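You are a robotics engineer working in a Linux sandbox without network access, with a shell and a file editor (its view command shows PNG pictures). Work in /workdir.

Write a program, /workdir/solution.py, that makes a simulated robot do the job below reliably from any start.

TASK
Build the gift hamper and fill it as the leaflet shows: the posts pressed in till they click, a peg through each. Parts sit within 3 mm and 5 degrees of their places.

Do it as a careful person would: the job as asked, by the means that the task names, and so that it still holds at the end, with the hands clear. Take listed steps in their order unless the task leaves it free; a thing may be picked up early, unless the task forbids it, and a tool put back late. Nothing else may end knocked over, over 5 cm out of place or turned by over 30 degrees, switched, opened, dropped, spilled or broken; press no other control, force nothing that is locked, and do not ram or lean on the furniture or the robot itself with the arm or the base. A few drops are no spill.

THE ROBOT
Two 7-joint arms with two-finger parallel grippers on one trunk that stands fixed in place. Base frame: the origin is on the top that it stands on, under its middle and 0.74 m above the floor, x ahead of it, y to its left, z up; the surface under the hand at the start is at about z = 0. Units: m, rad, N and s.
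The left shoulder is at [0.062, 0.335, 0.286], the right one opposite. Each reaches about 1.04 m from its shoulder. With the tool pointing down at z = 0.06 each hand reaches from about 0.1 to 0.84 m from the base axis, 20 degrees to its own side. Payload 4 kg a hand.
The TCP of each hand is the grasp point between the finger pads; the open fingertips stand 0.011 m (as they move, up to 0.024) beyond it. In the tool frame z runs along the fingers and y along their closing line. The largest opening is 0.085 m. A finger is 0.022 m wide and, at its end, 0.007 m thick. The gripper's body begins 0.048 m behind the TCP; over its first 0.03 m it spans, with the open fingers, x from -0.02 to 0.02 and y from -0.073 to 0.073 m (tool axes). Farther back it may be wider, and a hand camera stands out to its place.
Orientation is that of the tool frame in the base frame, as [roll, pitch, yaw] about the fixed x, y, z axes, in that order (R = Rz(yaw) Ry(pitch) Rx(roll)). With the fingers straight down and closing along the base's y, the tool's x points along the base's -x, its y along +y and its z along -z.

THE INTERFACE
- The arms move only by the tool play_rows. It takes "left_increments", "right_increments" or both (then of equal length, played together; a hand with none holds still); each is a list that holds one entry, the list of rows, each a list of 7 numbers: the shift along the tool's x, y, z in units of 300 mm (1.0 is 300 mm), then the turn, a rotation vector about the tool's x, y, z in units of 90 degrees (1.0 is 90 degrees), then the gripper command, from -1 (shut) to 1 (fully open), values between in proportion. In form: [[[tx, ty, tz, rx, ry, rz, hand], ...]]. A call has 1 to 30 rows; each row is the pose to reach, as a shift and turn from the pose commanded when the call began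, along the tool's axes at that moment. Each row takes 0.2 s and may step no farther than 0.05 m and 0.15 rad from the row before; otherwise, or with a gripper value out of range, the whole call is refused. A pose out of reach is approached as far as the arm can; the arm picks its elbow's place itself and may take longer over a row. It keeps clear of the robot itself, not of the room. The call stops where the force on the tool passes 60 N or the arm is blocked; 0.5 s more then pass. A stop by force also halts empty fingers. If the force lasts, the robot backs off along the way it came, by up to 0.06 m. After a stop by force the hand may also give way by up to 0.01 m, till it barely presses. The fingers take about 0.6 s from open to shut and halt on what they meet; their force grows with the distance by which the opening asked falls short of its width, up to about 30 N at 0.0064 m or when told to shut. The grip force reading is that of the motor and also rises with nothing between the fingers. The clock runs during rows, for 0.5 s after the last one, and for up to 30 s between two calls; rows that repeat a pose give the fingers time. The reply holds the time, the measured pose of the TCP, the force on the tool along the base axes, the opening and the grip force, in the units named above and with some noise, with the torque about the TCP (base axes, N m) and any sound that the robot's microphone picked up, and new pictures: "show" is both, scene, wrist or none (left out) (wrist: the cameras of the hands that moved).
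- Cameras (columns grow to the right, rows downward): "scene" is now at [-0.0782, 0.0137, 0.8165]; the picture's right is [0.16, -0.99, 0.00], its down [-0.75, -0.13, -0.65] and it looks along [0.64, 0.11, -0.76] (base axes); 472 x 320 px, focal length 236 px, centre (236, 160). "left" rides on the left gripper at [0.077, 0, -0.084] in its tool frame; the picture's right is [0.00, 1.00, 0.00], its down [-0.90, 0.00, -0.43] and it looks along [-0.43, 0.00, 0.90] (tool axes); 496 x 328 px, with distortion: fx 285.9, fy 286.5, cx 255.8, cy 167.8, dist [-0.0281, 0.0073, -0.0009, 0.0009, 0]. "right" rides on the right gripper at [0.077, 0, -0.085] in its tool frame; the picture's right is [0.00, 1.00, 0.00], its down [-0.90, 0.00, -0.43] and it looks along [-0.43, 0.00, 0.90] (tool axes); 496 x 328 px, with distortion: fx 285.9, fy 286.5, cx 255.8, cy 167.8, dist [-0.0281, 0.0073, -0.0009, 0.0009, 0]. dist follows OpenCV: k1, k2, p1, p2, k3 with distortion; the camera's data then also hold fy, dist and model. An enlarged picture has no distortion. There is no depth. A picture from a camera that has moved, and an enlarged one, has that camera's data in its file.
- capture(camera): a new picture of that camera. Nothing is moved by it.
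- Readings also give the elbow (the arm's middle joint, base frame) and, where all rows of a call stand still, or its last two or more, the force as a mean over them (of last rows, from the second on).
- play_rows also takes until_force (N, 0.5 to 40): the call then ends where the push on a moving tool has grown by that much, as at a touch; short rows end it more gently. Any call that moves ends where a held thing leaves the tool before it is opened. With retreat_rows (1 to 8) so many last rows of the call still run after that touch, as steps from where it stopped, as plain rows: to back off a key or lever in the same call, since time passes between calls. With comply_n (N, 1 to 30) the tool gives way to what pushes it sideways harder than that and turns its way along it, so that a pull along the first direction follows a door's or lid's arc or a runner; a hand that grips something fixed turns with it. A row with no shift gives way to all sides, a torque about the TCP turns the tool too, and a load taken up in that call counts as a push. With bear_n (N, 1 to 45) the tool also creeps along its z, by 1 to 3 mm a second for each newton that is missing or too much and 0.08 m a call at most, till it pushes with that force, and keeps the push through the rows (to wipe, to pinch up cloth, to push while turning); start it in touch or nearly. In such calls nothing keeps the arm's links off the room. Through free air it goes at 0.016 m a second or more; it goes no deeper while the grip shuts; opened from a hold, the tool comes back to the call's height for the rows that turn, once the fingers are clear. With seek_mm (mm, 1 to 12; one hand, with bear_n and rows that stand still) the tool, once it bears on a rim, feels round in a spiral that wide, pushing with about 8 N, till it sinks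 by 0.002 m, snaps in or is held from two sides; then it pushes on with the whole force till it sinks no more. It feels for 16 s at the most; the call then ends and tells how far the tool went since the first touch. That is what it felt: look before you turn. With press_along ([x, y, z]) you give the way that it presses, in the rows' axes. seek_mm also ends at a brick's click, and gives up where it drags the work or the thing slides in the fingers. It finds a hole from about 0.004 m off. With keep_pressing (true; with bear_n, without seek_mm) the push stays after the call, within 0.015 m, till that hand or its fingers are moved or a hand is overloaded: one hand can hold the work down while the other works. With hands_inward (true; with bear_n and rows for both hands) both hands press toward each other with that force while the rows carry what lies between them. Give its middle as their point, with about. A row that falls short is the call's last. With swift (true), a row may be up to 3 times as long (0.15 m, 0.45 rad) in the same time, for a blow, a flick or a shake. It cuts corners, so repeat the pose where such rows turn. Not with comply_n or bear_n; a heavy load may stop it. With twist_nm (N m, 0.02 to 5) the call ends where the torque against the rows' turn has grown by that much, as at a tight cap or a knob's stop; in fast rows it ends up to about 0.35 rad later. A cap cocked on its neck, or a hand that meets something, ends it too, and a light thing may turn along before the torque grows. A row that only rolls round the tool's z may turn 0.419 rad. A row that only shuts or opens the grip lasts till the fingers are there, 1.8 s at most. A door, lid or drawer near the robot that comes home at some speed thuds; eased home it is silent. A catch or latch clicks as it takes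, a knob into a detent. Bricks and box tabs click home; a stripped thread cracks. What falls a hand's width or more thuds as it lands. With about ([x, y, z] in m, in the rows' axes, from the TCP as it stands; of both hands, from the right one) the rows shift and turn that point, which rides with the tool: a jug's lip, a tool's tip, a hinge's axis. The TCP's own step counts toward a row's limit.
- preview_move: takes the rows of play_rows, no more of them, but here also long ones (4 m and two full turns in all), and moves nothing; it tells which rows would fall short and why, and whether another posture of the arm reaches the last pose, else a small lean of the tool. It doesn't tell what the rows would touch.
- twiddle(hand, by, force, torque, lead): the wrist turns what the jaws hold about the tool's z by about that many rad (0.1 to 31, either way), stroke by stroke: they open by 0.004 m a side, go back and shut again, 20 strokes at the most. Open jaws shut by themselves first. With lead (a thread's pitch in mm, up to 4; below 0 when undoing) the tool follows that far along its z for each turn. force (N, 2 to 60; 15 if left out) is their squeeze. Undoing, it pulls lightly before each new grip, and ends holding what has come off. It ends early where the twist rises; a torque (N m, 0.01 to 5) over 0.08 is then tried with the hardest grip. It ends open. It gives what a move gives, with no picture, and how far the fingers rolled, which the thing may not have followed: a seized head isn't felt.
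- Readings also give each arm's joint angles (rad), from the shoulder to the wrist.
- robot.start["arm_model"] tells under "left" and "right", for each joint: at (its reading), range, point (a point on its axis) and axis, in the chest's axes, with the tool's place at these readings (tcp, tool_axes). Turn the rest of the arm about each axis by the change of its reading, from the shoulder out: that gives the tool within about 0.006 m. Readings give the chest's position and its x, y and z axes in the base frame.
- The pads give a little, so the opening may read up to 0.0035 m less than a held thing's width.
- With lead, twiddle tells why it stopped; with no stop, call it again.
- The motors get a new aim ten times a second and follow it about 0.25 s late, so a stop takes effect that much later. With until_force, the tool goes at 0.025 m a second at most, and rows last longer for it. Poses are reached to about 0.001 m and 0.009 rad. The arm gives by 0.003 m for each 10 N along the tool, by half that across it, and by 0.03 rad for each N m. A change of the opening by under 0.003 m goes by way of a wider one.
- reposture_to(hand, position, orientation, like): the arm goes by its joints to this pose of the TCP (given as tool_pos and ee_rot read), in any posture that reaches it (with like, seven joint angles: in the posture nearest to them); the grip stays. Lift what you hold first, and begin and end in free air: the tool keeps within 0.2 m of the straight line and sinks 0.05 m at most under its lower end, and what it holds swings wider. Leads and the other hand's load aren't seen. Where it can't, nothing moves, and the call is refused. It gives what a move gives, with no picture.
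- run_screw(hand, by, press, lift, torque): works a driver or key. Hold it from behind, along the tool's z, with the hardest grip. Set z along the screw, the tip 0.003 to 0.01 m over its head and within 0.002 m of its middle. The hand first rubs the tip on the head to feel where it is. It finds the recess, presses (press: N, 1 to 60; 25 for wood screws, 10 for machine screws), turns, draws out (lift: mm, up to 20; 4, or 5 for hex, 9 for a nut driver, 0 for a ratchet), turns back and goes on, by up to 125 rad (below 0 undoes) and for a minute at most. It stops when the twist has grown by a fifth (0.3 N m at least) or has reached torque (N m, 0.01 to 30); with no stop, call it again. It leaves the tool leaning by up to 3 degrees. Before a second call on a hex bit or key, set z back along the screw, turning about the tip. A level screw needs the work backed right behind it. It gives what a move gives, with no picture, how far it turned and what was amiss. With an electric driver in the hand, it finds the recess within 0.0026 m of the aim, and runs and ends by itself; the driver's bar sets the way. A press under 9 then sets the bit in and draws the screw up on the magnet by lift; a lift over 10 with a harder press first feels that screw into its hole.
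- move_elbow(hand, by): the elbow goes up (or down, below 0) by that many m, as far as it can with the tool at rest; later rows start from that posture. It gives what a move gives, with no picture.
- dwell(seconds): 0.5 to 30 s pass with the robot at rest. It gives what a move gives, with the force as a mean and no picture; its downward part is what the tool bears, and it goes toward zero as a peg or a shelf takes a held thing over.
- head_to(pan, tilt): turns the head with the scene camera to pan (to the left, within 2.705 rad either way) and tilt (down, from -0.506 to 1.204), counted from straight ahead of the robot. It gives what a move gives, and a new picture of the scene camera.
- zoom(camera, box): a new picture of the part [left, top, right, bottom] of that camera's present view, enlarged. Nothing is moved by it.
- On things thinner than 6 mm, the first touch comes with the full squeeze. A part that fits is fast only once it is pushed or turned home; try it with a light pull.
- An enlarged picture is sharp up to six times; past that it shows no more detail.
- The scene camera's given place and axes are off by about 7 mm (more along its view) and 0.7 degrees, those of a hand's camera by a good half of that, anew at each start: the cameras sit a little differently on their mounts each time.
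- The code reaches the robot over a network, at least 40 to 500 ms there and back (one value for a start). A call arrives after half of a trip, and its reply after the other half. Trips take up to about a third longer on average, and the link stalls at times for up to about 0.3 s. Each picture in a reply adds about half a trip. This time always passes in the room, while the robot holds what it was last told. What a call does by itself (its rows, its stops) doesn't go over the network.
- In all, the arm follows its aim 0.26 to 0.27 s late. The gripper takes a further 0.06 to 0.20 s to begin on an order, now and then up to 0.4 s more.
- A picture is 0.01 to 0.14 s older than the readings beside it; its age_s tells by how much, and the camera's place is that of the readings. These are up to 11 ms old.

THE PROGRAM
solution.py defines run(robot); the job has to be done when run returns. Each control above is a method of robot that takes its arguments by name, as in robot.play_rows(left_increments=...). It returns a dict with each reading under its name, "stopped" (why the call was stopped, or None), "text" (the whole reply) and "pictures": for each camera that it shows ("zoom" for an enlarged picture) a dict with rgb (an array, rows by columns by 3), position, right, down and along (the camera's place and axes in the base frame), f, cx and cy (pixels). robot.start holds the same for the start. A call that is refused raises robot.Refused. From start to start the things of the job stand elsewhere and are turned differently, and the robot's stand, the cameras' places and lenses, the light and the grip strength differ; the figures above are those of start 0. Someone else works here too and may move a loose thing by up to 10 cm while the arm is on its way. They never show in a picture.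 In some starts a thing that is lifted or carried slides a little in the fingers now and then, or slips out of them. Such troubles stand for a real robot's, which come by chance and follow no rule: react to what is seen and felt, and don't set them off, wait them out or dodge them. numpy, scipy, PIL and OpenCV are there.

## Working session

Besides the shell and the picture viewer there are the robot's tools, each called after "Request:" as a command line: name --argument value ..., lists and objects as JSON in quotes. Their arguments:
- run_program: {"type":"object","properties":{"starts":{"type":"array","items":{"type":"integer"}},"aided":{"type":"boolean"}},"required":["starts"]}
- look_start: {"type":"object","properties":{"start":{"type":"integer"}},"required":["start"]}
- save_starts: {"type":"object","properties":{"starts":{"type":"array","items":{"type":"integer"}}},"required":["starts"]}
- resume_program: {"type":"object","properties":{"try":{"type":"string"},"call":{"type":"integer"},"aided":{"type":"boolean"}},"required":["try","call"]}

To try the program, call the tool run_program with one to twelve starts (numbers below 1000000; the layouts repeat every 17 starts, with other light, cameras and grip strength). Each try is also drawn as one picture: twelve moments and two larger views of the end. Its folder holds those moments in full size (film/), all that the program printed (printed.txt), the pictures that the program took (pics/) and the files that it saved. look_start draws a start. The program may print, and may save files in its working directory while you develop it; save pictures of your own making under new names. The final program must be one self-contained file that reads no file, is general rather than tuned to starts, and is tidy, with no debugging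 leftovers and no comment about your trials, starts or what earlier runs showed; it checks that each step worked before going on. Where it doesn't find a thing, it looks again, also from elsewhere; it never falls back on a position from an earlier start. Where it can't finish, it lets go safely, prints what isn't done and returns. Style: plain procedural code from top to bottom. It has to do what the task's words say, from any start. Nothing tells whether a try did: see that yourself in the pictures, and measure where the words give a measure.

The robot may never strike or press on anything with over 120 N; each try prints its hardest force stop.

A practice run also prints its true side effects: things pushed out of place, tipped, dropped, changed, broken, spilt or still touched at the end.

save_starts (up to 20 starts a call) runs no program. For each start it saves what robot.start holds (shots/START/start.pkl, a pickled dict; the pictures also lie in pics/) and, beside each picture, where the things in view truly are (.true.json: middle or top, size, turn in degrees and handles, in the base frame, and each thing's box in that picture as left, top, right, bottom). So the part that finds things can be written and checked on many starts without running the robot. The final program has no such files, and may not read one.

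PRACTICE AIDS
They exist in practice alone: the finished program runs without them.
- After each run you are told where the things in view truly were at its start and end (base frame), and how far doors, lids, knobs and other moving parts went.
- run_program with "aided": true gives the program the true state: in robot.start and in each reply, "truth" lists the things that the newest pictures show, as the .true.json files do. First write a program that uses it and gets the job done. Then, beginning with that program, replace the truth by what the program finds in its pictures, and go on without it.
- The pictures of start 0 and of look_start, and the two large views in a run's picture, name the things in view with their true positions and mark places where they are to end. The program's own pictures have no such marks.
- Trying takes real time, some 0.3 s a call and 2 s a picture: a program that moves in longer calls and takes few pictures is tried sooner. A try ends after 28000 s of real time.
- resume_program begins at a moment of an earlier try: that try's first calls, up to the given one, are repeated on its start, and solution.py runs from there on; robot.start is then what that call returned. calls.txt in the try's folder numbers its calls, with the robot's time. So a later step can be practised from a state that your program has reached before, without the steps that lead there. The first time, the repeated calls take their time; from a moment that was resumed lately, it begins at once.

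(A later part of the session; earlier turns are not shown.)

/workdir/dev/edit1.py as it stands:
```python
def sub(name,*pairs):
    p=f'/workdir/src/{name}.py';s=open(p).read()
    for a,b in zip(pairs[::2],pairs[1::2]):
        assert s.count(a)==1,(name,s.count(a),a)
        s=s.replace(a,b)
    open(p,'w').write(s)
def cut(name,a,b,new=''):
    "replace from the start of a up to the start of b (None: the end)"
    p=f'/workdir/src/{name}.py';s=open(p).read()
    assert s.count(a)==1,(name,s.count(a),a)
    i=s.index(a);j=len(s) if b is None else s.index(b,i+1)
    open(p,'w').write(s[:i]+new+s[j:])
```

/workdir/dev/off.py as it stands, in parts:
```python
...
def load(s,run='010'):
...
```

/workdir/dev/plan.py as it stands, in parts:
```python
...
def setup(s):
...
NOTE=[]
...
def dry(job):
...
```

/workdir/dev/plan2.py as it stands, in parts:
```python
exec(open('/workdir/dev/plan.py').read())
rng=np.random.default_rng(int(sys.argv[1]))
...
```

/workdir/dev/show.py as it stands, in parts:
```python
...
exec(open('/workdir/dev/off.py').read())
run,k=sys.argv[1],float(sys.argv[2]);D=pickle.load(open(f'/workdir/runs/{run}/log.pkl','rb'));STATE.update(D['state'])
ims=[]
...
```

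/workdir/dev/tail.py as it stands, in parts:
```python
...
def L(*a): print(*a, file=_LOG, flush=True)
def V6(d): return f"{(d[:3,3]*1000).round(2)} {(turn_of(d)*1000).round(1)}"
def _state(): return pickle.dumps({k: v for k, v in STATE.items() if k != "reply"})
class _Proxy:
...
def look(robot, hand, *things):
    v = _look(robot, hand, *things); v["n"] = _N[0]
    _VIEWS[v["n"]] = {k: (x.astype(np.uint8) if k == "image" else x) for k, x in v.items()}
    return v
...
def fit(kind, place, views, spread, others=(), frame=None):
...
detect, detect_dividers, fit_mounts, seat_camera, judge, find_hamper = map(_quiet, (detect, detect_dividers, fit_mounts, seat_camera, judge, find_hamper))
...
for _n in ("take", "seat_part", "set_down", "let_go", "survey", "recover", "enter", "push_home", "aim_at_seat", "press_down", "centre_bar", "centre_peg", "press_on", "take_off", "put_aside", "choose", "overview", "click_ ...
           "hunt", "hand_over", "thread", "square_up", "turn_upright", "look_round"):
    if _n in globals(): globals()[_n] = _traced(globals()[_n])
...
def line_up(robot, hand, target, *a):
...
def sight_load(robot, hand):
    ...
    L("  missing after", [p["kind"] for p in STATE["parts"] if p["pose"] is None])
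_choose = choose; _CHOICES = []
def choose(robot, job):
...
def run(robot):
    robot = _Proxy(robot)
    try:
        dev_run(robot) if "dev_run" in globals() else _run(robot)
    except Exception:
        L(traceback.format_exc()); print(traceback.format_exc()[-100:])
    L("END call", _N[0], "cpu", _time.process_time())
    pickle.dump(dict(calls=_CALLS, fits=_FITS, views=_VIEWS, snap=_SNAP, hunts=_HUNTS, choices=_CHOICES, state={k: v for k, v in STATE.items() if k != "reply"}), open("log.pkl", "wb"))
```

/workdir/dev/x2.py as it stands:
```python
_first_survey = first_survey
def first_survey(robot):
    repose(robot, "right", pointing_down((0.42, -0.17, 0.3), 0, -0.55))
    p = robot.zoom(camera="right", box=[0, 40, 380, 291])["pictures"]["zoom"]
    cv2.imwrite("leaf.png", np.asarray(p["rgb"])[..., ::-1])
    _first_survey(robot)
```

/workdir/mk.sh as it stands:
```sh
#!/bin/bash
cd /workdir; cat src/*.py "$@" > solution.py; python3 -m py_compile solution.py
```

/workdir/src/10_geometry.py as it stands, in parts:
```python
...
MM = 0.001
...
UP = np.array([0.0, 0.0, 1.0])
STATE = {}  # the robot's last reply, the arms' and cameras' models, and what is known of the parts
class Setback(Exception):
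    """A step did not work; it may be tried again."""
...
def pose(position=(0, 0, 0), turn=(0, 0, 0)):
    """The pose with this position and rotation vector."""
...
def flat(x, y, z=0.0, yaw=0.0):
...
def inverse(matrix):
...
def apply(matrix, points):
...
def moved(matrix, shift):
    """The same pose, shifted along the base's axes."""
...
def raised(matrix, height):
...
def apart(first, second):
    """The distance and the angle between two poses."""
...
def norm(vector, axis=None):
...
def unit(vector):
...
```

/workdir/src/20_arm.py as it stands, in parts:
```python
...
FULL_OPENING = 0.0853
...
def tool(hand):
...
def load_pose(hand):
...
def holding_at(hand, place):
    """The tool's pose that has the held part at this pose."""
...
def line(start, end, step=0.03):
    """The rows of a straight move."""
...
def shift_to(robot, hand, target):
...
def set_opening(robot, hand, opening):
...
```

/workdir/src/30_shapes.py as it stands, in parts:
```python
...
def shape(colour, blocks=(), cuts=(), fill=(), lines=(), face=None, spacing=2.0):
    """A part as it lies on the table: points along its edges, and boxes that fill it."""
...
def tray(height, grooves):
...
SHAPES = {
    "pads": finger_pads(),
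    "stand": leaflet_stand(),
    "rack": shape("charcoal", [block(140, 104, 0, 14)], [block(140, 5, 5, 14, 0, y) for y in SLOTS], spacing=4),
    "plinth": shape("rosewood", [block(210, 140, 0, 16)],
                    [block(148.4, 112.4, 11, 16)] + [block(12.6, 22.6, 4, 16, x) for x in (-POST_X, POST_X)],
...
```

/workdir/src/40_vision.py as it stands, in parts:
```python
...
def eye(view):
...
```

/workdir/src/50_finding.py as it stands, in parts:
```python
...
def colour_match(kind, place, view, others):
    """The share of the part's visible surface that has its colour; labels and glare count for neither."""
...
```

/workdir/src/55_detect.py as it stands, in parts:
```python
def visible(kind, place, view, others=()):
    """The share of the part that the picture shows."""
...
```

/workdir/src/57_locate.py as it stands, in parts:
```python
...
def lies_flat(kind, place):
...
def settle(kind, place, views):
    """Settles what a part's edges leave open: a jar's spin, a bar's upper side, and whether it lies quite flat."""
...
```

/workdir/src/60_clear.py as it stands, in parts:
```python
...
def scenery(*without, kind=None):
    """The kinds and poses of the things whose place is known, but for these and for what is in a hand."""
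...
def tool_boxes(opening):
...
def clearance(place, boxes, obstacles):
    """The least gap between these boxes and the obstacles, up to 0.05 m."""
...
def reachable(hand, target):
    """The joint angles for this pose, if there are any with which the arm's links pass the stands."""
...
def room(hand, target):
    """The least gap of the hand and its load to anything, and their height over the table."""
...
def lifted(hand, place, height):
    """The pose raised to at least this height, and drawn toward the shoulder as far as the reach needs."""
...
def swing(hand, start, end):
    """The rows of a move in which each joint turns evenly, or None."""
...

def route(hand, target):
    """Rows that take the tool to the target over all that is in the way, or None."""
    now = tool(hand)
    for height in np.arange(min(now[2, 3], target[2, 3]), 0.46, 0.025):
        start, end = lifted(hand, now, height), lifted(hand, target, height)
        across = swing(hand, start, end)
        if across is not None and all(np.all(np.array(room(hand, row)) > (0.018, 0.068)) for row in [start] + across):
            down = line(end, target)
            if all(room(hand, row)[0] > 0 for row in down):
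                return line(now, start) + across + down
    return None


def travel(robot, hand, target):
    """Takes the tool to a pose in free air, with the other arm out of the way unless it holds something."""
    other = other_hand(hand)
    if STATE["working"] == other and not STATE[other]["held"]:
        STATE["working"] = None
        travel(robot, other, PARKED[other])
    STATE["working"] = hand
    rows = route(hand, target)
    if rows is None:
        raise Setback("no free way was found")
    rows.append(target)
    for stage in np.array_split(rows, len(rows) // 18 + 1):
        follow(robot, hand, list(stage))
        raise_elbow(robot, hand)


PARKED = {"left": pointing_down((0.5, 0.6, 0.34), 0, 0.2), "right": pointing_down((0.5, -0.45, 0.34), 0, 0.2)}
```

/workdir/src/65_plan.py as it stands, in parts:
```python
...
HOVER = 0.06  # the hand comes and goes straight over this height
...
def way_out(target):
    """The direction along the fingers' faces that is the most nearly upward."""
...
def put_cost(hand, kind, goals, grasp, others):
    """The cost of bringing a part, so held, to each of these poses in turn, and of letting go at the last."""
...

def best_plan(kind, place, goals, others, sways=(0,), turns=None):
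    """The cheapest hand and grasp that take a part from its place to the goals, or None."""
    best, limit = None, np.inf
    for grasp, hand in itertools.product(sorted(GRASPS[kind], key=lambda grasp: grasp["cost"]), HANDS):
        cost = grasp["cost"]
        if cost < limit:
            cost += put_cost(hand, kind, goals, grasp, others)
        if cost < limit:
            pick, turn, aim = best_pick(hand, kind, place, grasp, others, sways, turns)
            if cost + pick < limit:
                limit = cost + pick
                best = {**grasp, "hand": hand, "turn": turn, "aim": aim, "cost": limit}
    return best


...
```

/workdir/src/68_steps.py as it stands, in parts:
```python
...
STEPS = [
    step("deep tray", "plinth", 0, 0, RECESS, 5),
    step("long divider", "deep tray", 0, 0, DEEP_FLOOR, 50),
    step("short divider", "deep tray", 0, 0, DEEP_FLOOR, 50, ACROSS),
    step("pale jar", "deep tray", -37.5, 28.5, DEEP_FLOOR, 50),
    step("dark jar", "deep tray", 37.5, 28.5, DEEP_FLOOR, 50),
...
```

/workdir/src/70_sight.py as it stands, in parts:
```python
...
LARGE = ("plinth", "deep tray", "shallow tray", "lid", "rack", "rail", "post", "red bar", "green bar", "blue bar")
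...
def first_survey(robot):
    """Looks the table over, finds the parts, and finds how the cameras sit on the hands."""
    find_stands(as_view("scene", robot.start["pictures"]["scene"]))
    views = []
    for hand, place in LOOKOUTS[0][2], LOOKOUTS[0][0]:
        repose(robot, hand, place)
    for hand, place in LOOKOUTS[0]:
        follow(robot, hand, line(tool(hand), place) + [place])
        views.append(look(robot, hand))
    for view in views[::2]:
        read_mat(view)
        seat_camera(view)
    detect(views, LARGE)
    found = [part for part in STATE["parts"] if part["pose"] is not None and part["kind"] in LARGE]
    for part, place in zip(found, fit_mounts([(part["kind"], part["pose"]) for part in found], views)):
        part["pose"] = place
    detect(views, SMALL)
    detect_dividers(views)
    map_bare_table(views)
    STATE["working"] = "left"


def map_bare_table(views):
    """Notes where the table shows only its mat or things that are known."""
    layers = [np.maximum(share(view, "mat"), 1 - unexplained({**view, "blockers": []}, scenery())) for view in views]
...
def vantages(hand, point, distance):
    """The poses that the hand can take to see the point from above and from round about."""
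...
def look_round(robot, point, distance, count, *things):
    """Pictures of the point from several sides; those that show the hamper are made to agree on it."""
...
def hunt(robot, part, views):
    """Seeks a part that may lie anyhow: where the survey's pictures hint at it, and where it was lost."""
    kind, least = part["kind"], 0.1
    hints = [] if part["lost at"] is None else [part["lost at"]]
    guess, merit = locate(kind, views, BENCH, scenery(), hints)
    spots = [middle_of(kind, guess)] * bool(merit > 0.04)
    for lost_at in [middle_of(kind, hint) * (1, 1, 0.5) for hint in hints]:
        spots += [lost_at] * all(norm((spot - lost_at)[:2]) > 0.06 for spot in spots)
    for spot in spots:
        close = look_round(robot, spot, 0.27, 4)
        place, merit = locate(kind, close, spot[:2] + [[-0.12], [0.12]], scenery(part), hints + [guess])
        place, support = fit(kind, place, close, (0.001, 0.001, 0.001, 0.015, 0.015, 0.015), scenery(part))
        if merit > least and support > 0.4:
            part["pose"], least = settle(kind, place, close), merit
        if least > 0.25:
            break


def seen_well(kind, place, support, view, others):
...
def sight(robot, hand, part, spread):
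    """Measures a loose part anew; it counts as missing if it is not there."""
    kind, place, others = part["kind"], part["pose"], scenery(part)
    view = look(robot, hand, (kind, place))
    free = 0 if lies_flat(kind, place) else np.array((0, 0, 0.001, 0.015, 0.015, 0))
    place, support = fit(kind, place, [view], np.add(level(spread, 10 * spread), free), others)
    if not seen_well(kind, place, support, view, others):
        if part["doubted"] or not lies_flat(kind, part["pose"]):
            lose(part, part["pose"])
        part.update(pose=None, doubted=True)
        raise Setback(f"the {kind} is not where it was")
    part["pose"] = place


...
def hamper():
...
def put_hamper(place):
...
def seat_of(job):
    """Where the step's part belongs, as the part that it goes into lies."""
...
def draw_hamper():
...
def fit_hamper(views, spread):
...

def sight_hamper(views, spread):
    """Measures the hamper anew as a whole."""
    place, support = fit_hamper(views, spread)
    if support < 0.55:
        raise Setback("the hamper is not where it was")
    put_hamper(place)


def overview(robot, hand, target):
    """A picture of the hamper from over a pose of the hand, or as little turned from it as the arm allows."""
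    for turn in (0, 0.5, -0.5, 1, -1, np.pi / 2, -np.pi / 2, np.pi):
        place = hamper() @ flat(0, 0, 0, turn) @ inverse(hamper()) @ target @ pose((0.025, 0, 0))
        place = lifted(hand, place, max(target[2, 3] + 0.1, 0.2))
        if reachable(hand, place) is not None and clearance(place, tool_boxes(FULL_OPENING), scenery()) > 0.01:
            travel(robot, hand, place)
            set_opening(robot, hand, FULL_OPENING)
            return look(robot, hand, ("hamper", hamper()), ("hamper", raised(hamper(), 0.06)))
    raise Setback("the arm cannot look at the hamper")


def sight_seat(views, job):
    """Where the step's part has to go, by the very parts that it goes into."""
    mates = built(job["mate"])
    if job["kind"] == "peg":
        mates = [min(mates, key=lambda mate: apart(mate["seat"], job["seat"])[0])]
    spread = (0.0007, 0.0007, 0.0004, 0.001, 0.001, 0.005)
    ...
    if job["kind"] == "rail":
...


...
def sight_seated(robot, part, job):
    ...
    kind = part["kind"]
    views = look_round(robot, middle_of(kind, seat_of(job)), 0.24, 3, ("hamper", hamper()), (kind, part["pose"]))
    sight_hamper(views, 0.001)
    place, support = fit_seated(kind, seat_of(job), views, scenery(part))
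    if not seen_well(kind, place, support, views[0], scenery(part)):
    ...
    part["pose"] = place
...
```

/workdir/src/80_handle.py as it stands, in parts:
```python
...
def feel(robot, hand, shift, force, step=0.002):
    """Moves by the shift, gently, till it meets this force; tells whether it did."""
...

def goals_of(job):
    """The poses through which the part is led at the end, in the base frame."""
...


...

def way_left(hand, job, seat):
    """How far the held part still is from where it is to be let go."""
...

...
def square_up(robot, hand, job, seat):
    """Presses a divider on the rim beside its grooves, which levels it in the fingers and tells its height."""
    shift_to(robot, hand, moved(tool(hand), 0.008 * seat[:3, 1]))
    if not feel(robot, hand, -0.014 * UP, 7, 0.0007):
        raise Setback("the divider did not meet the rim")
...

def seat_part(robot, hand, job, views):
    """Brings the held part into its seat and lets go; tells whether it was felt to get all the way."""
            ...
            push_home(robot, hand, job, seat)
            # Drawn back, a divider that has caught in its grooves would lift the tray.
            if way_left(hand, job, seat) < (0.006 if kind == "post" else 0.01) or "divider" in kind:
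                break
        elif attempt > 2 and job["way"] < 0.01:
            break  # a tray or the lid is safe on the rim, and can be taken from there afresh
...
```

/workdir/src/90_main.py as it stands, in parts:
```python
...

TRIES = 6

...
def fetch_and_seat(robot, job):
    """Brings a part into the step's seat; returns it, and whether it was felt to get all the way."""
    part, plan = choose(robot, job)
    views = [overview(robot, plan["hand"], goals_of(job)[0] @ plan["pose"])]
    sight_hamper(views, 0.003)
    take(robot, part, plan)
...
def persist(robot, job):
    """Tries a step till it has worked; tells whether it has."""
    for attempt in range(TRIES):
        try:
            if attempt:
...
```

```bash
cd /workdir; cp -r src dev/src_bak_019; cat > /tmp/e.py <<'E'
exec(open('/workdir/dev/edit1.py').read())
cut('60_clear','def route(hand, target):','def travel(','''def route(hand, target):
    """Rows that take the tool to the target over all that is in the way, or None."""
    up, down = [tool(hand)], [target]
    for height in np.arange(min(up[0][2, 3], target[2, 3]), 0.46, 0.025):
        for leg in (up, down):
            top = lifted(hand, leg[0], height)
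            leg += line(leg[-1], top) if apart(leg[-1], top)[0] > MM else []
        across = swing(hand, up[-1], down[-1])
        if across is not None and all(np.all(np.array(room(hand, row)) > (0.018, 0.068)) for row in up[-1:] + across):
            return up[1:] + across + down[-2::-1] if all(room(hand, row)[0] > 0 for row in down) else None
    return None


''')
sub('65_plan','''def best_plan(kind, place, goals, others, sways=(0,), turns=None):''','''def wariness(hand, grasp):
    """What it costs more to go about it as in the step's attempts that have failed."""
    return sum(0.2 + 0.6 * np.all(np.array(apart(plan["pose"], grasp["pose"])) < (0.025, 0.25))
               for plan in STATE["attempts"] if plan["hand"] == hand)


def best_plan(kind, place, goals, others, sways=(0,), turns=None):''',
'''        cost = grasp["cost"]
        if cost < limit:''','''        cost = grasp["cost"] + wariness(hand, grasp)
        if cost < limit:''')
sub('70_sight','''    found = [part for part in STATE["parts"] if part["pose"] is not None and part["kind"] in LARGE]
    for part, place in zip(found, fit_mounts([(part["kind"], part["pose"]) for part in found], views)):''',
'''    STATE["working"] = "left"
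    close = [look_from(robot, hand, place) for _, plinth in scenery(kind="plinth")
             for hand in HANDS for place in vantages(hand, plinth[:3, 3], 0.27)[:4]]
    found = [part for part in STATE["parts"] if part["pose"] is not None and part["kind"] in LARGE]
    for part, place in zip(found, fit_mounts([(part["kind"], part["pose"]) for part in found], views + close)):''',
'''    map_bare_table(views)
    STATE["working"] = "left"
''','''    map_bare_table(views)
''',
'''def first_survey(robot):''','''def look_from(robot, hand, place, *things):
    travel(robot, hand, place)
    set_opening(robot, hand, FULL_OPENING)
    return look(robot, hand, *things)


def first_survey(robot):''',
'''    views = []
    for hand, place in lookouts:
        travel(robot, hand, place)
        set_opening(robot, hand, FULL_OPENING)
        views.append(look(robot, hand))
''','''    views = [look_from(robot, hand, place) for hand, place in lookouts]
''',
'''    views = []
    for place in places:
        travel(robot, hand, place)
        set_opening(robot, hand, FULL_OPENING)
        views.append(look(robot, hand, *things))
''','''    views = [look_from(robot, hand, place, *things) for place in places]
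''',
'''        close = look_round(robot, spot, 0.27, 4)
''','''        close = look_round(robot, spot, 0.27, 4)
        for hint in hints:
            place, support = fit(kind, hint, close, (0.002, 0.002, 0.002, 0.02, 0.02, 0.02), scenery(part))
            if support > 0.72 and colour_match(kind, place, close[0], scenery(part)) > 0.5:
                part["pose"] = settle(kind, place, close)
                return
''',
'''    if not seen_well(kind, place, support, view, others):
        if part["doubted"] or not lies_flat(kind, part["pose"]):''',
'''    plain = lies_flat(kind, part["pose"]) and SHAPES[kind]["colour"] in ("bamboo", "rosewood")
    if not seen_well(kind, place, support, view, others) or plain and support < 0.6:
        if part["doubted"] or support > 0.35 or not lies_flat(kind, part["pose"]):''',
'''def sight_hamper(views, spread):
    """Measures the hamper anew as a whole."""
    place, support = fit_hamper(views, spread)
    if support < 0.55:''','''def sight_hamper(views, spread, least=0.55):
    """Measures the hamper anew as a whole."""
    place, support = fit_hamper(views, spread)
    if support < least:''',
'''    sight_hamper(views, 0.001)
    place, support = fit_seated''','''    sight_hamper(views, 0.001, 0.4)
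    place, support = fit_seated''')
cut('70_sight','def overview(robot, hand, target):','def sight_seat(views','''def overview(robot, hand, target):
    """A picture of the whole hamper; if the arm allows, from over this pose of the hand, or little turned from it."""
    turns = [hamper() @ flat(0, 0, 0, turn) @ inverse(hamper()) for turn in (0, 0.5, -0.5, 1, -1, 1.57, -1.57, 3.14)]
    places = (lifted(hand, turn @ target @ pose((0.025, 0, 0)), max(target[2, 3] + 0.1, 0.2)) for turn in turns)
    for place in itertools.chain(places, vantages(hand, apply(hamper(), 0.06 * UP), 0.26)):
        if (visible("hamper", hamper(), {**STATE[hand]["whole view"], "tool": place}) > 0.92
                and reachable(hand, place) is not None and clearance(place, tool_boxes(FULL_OPENING), scenery()) > 0.01):
            return look_from(robot, hand, place, ("hamper", hamper()), ("hamper", raised(hamper(), 0.06)))
    return look_round(robot, hamper()[:3, 3], 0.3, 2)[0]


''')
cut('80_handle','def goals_of(job):','def way_left(','''def stand_off(job):
    """The shift that keeps a post well off the trays while it comes down beside them."""
    return (job["kind"] == "post") * 0.25 * (seat_of(job) - hamper())[:3, 3] * (1, 1, 0)


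def goals_of(job):
    """The poses through which the part is led at the end, in the base frame."""
    seat, way = raised(seat_of(job), job["drop"]), hamper()[:3, :3] @ job["along"]
    if job["kind"] == "peg":
        return [moved(seat, -way * part * job["way"]) for part in (1, 0.5, 0)]
    return [moved(seat, stand_off(job) + 0.02 * UP)] * (job["kind"] == "post") + [seat]


def aim_at_seat(robot, hand, job, views):
    """Brings the held part just before its seat, or a divider over the rim beside it; returns the seat's pose."""
    kind, way = job["kind"], hamper()[:3, :3] @ job["along"]
    before = pose(-way * job["way"] + (0.008 * seat_of(job)[:3, 1] + 0.009 * UP if "divider" in kind else -0.0015 * way))
    for move, aside in ((travel, 0.035 * UP + stand_off(job)), (shift_to, 0.003 * UP + stand_off(job) / 6)):
        if np.any(np.array(apart(STATE[hand]["in hand"], STATE[hand]["planned"])) > (0.004, 0.06)):
            grasp = {"pose": inverse(STATE[hand]["in hand"]), "width": STATE[hand]["width"]}
            if put_cost(hand, kind, [raised(goal, 0.001) for goal in goals_of(job)], grasp, scenery()) == np.inf:
                raise Setback(f"the {kind} has slid too far in the fingers")
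        move(robot, hand, moved(holding_at(hand, before @ seat_of(job)), aside))
        views = views + [sight_load(robot, hand)]
    sight_hamper(views, 0.001)
    seat = sight_seat(views, job)
    points = apply(STATE[hand]["in hand"], SHAPES[kind]["corners"])
    tolerance = 0.0007 if any(word in kind for word in ("jar", "bar", "peg", "divider")) else 0.0004
    line_up(robot, hand, holding_at(hand, before @ seat), points, tolerance, way)
    return seat


''')
sub('80_handle','''    shift_to(robot, hand, moved(tool(hand), 0.008 * seat[:3, 1]))
    if not feel(robot, hand, -0.014 * UP, 7, 0.0007):''','''    if not feel(robot, hand, -0.022 * UP, 7, 0.0007):''',
'''def seat_part(robot, hand, job, views):''','''def ease_in(robot, hand):
    """Slides a tray or the lid toward its lower side, while it hangs on one rim and has swung in the fingers."""
    for _ in range(3):
        sight_load(robot, hand)
        slope = load_pose(hand)[:3, 2] * (1, 1, 0)
        if norm(slope) < 0.012:
            break
        feel(robot, hand, 0.0015 * unit(slope), 4, 0.0005)
        feel(robot, hand, -0.004 * UP, 6, 0.001)


def seat_part(robot, hand, job, views):''',
'''            # Drawn back, a divider that has caught in its grooves would lift the tray.
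            if way_left(hand, job, seat) < (0.006 if kind == "post" else 0.01) or "divider" in kind:
                break
        elif attempt > 2 and job["way"] < 0.01:''','''            if job["way"] < 0.01:
                ease_in(robot, hand)
            # Drawn back, a divider that has caught in its grooves would lift the tray.
            if way_left(hand, job, seat) < min(0.01, 0.45 * job["way"]) or "divider" in kind:
                break
        if attempt > 3 and job["way"] < 0.01:''')
sub('90_main','TRIES = 6','TRIES = 8',
'''    part, plan = choose(robot, job)
    views = [overview(robot, plan["hand"], goals_of(job)[0] @ plan["pose"])]''','''    part, plan = choose(robot, job)
    STATE["attempts"].append(plan)
    views = [overview(robot, plan["hand"], goals_of(job)[0] @ plan["pose"])]''',
'''    for attempt in range(TRIES):
        try:''','''    STATE["attempts"] = []
    for attempt in range(TRIES):
        try:''')
# dev tail: stream to disk
p='/workdir/dev/tail.py';s=open(p).read()
s=s.replace('''def _state(): return pickle.dumps({k: v for k, v in STATE.items() if k != "reply"})''','''import zlib
_STREAM = open("stream.pkl", "wb")
def _out(name, key, value): _STREAM.write(pickle.dumps((name, key, zlib.compress(pickle.dumps(value), 1)))); _STREAM.flush()
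class _Store:
    def __init__(s, name): s.name = name; s.keys = set()
    def __len__(s): return len(s.keys)
    def __setitem__(s, k, v): s.keys.add(k); _out(s.name, k, v)
    def append(s, v): s[len(s)] = v
    def setdefault(s, k, v):
        if k not in s.keys: s[k] = v
_FITS, _VIEWS, _SNAP, _CALLS, _HUNTS, _CHOICES = map(_Store, ("fits", "views", "snap", "calls", "hunts", "choices"))
def _light():
    d = {k: v for k, v in STATE.items() if k != "reply"}
    for h in HANDS: d[h] = {**d[h], "whole view": {**d[h]["whole view"], "image": np.zeros((*d[h]["whole view"]["image"].shape[:2], 1), np.uint8)}}
    return d
def _state(): return pickle.dumps(_light())''')
s=s.replace('_choose = choose; _CHOICES = []','_choose = choose')
s=s.replace('''    _VIEWS[v["n"]] = {k: (x.astype(np.uint8) if k == "image" else x) for k, x in v.items()}''','''    _VIEWS[v["n"]] = {k: (x.astype(np.uint8) if k == "image" else x) for k, x in v.items()}''')
s=s[:s.index('    pickle.dump(dict(calls')]+'    _out("state", None, _light())\n'
s=s.replace('L("END call", _N[0], "cpu", _time.process_time())','import resource; L("END call", _N[0], "cpu", _time.process_time(), "peak MB", resource.getrusage(resource.RUSAGE_SELF).ru_maxrss // 1024)')
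s=s.replace('"hunt", "hand_over",','"ease_in", "hunt", "hand_over",')
open(p,'w').write(s)
E
python3 /tmp/e.py; cat >> dev/off.py <<'E'
import zlib,os
def LOG(run):
    "the log of a run, from stream.pkl or the older log.pkl"
    p=f'/workdir/runs/{run}/'
    if not os.path.exists(p+'stream.pkl'): return pickle.load(open(p+'log.pkl','rb'))
    class Lazy(dict):
        def __getitem__(s,k): return pickle.loads(zlib.decompress(dict.__getitem__(s,k if k>=0 else len(s)+k)))
        def all(s): return [s[k] for k in s]
    D={k:Lazy() for k in ("fits","views","snap","calls","hunts","choices")};f=open(p+'stream.pkl','rb')
    while True:
        try: name,key,z=pickle.load(f)
        except Exception: break
        if name=='state': D['state']=pickle.loads(zlib.decompress(z))
        else: D[name][key]=z
    if 'state' not in D: D['state']=pickle.loads(D['snap'][max(D['snap'])][1])
    return D
E
sed -i "s|D=pickle.load(open(f'/workdir/runs/{run}/log.pkl','rb'))|D=LOG(run)|" dev/show.py; grep -l "log.pkl" dev/*.py | tr '\n' ' '; cat dev/x1.py dev/x2.py | head -60; cat dev/plan.py; ./mk.sh dev/tail.py; python3 dev/names.py
```

```text
dev/collect.py dev/loads.py dev/off.py dev/prep.py dev/t11.py dev/t13.py dev/t14.py dev/t15.py dev/t16.py dev/t17.py dev/t18.py dev/t19.py dev/t20.py dev/t21.py dev/t23.py dev/t24.py dev/t25.py STEPS = STEPS[:4]

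_first_survey = first_survey
def first_survey(robot):
    repose(robot, "right", pointing_down((0.42, -0.17, 0.3), 0, -0.55))
    p = robot.zoom(camera="right", box=[0, 40, 380, 291])["pictures"]["zoom"]
    cv2.imwrite("leaf.png", np.asarray(p["rgb"])[..., ::-1])
    _first_survey(robot)
exec(open('/workdir/dev/off.py').read())
import copy
LAY=pickle.load(open('/workdir/dev/layouts.pkl','rb'))
def setup(s):
    STATE.clear();STATE.update(copy.deepcopy(LAY[s]))
    for p in STATE['parts']: p.setdefault('lost at',None);p.setdefault('doubted',False)
    bare=np.ones((650,650),bool);frame=flat(*BENCH.mean(0))@flat(-0.65,-0.65)
    bare[:,int((0.82-frame[0,3])/CELL):]=False
    STATE['bare']=bare,frame
    for h in HANDS: STATE[h]['held']=None
    STATE['reply']={h+'_opening':0.085 for h in HANDS}
    pl=STATE['parts'][0]
    if pl["pose"][:2, 0] @ (-1, 1) < 0: pl["pose"] = pl["pose"] @ flat(0, 0, 0, np.pi)
    pl.update(built=True,seat=np.eye(4),play=np.eye(4));draw_hamper()
NOTE=[]
def take(robot,part,plan):
    if 'meeting' in plan: NOTE.append(f"via {plan['pick']['cost']:.1f}");part['pose']=plan['meeting']
    part['pose']=part['pose']@plan['turn'];STATE[plan['hand']].update({'held':part,'in hand':inverse(plan['pose']),'width':plan['width']});STATE[plan['hand']]['tool']=raised(part['pose']@plan['pose'],0.06)
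    NOTE.append(f"pick:{plan['hand'][0]}{plan['cost']:.1f}")
def set_down(robot,hand,spot):
    STATE[hand]['held']['pose']=spot;STATE[hand]['held']=None;NOTE.append(f"down({spot[0,3]:.2f},{spot[1,3]:.2f})")
def hand_over(robot,giver,place,plan):
    part=STATE[giver]['held'];part['pose']=place;STATE[giver]['held']=None;NOTE.append(f"over{place[:3,3].round(2)}");take(robot,part,plan)
def dry(job):
    NOTE.clear();t=time.time()
    try: part,plan=choose(None,job)
    except Setback as e: return None,f"FAIL({e}) {NOTE}"
    return part,"X"*("meeting" in plan)+f"{plan['hand'][0]}{plan['cost']:.1f}"+("["+" ".join(NOTE)+"]" if NOTE else "")+(f"<{time.time()-t:.0f}s>" if time.time()-t>4 else "")
if __name__=='__main__' and sys.argv[0].endswith('plan.py'):
  for s in map(int,sys.argv[1:]):
    setup(s);out=[f"miss={[p['kind'] for p in missing_parts()]}"]*bool(missing_parts())
    for job in STEPS:
        part,txt=dry(job);out.append(job['kind'][:2]+':'+txt)
        if part is None: part=[p for p in STATE['parts'] if p['kind']==job['kind'] and not p['built']][0]
        part.update(built=True,seat=job['seat'],play=np.eye(4));put_hamper(hamper());draw_hamper()
    print(s,*out,flush=True)
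undefined dev_run in run
unused []
```

```bash
cd /workdir; export OMP_NUM_THREADS=1 OPENBLAS_NUM_THREADS=1; cat > dev/plan3.py <<'E'
# dry run of the routes: overview, hover, first aim pose
exec(open('/workdir/dev/plan.py').read())
def follow(robot,hand,rows): STATE[hand]['tool']=rows[-1]
def raise_elbow(*a): pass
def set_opening(robot,hand,o): STATE['reply'][hand+'_opening']=o
def look(robot,hand,*t): return {**STATE[hand]['whole view'],'tool':tool(hand)}
def look_round(*a): NOTE.append('ROUND');return [None]
for s in map(int,sys.argv[2:]):
    setup(s);out=[];STATE['working']='left';STATE['attempts']=[]
    for h in HANDS: STATE[h]['tool']=PARKED[h]
    for n,job in enumerate(STEPS):
      if n>=int(sys.argv[1]):
        STATE['attempts']=[]
        for attempt in range(4):
            part,txt=dry(job)
            if part is None: out.append(txt);break
            try:
                part,plan=choose(None,job);h=plan['hand'];STATE['attempts'].append(plan);NOTE.clear();where='ov'
                overview(None,h,goals_of(job)[0]@plan['pose']);where='grip'
                aim=part['pose']@plan['turn']@plan['aim'];set_opening(None,h,plan['opening']);travel(None,h,moved(aim,HOVER*way_out(aim)))
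                set_opening(None,h,plan['width']);STATE[h].update({'held':part,'in hand':inverse(plan['pose']),'tool':lifted(h,aim,aim[2,3]+HOVER)});where='aim'
                way=hamper()[:3,:3]@job['along']
                travel(None,h,moved(holding_at(h,moved(seat_of(job),-way*(job['way']+(0.009 if 'divider' in job['kind'] else 0.0015)))),0.035*UP+stand_off(job)))
                STATE[h]['held']=None;at=holding_at(h,raised(seat_of(job),job['drop']));STATE[h]['tool']=lifted(h,at,at[2,3]+HOVER)
                out.append(job['kind'][:2]+':'+txt+''.join(x for x in NOTE if x=='ROUND'));break
            except Setback as e:
                out.append(f"{job['kind'][:2]}:{txt}!{where}")
                for h in HANDS: STATE[h]['held']=None;STATE[h]['tool']=PARKED[h]
      else: part=None
      if part is None: part=[p for p in STATE['parts'] if p['kind']==job['kind'] and not p['built']][0]
      part.update(built=True,seat=job['seat'],play=np.eye(4));put_hamper(hamper());draw_hamper()
    print(s,*out,flush=True)
E
(timeout 560 python3 dev/plan3.py 13 0 1 2 3 4 5 6 7 8 > /tmp/a.txt 2>&1 &  timeout 560 python3 dev/plan3.py 13 9 10 11 12 13 14 15 16 > /tmp/b.txt 2>&1; wait); cat /tmp/a.txt /tmp/b.txt
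```

```text
0 li:r0.0 po:l0.6 po:l0.6 ra:l0.0[pick:l3.0 down(0.57,-0.12)]<8s> pe:r0.5 pe:l0.5[pick:r0.1 down(0.57,-0.18)]<5s>
1 li:r0.0 po:l0.6 po:l1.9 ra:l0.0[pick:r2.3 down(0.57,-0.06)]<7s> pe:r0.5ROUND pe:l0.5[pick:r1.0 down(0.57,-0.18)]<5s>
2 li:r0.5 po:r0.9 po:l1.7 ra:l0.0[pick:r2.9 down(0.57,-0.06)]<8s> pe:r0.5 pe:l0.5[pick:r0.0 down(0.57,-0.18)]<5s>
3 li:r0.0 po:l0.6 po:l0.9 ra:r1.6 pe:r0.5 pe:l0.5[pick:r1.8 down(0.57,-0.18)]<4s>
4 li:r0.0 po:l1.3 po:l1.2[pick:l0.6 down(0.57,-0.30)]<12s> ra:r1.5 pe:l0.6[pick:r0.0 down(0.57,-0.12)]<6s> pe:r0.5
5 li:r0.0 po:l0.0 po:l0.6 ra:r0.0[pick:r1.4 down(0.57,-0.18)]<8s> pe:r0.5 pe:l0.5[pick:r1.1 down(0.57,-0.18)]<4s>
6 li:r0.5 po:r1.6 po:l0.6 ra:r1.8 pe:r0.5ROUND pe:l0.5[pick:r0.0 down(0.57,-0.18)]<5s>
7 li:r0.0 po:l0.6 po:l0.9 ra:l0.0[pick:l2.1 down(0.71,0.42)]<11s> pe:r0.5 pe:l0.5[pick:r0.5 down(0.57,-0.18)]<4s>
8 li:r0.0 po:l0.6 po:l0.9 ra:l0.0[pick:r2.2 down(0.57,-0.12)]<6s> pe:r0.5 pe:l0.5[pick:r0.0 down(0.57,-0.18)]<5s>
9 li:r0.5 po:l0.6 po:l0.9 ra:l0.0[pick:l1.8 down(0.71,0.36)]<10s> pe:r0.5 pe:l0.5[pick:r0.5 down(0.57,-0.18)]<4s>
10 li:r0.2 po:r1.0 po:l0.9 ra:l0.0[pick:r1.8 down(0.57,-0.12)]<6s> pe:r0.5 pe:l0.5[pick:r0.0 down(0.57,-0.18)]<5s>
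11 li:r0.5 po:r1.0 po:l1.1 ra:l0.0[pick:l2.7 down(0.71,0.42)]<12s> pe:r0.5 pe:l0.5[pick:r0.0 down(0.57,-0.18)]<5s>
12 li:r0.5 po:r0.9 po:l0.9 ra:l0.0[pick:r2.1 down(0.57,-0.12)]<6s> pe:r0.5 pe:l0.5[pick:r0.0 down(0.57,-0.18)]<5s>
13 li:r0.0 po:l0.6 po:l0.6 ra:r1.6 pe:r0.5 pe:l0.5[pick:r1.2 down(0.57,-0.18)]<4s>ROUND
14 li:r0.0 po:l1.0 po:l1.2[pick:l0.6 down(0.57,-0.30)]<12s> ra:l0.0[pick:r2.6 down(0.57,-0.12)]<9s> pe:l0.5[pick:r0.0 down(0.57,-0.12)]<6s> pe:r0.5
15 li:r0.5 po:l0.6 po:l1.4 ra:r1.8 pe:r0.5 pe:l0.5[pick:r0.5 down(0.57,-0.18)]<4s>
16 li:r0.5 po:l0.0 po:l0.3 ra:r2.0 pe:r0.5 pe:l0.5[pick:r0.0 down(0.57,-0.18)]<4s>
```

```bash
cd /workdir; python3 - <<'E'
exec(open('/workdir/dev/edit1.py').read())
sub('70_sight','vantages(hand, apply(hamper(), 0.06 * UP), 0.26)','vantages(hand, apply(hamper(), 0.06 * UP), 0.3)')
E
./mk.sh dev/tail.py
```

```text
(no output)
```

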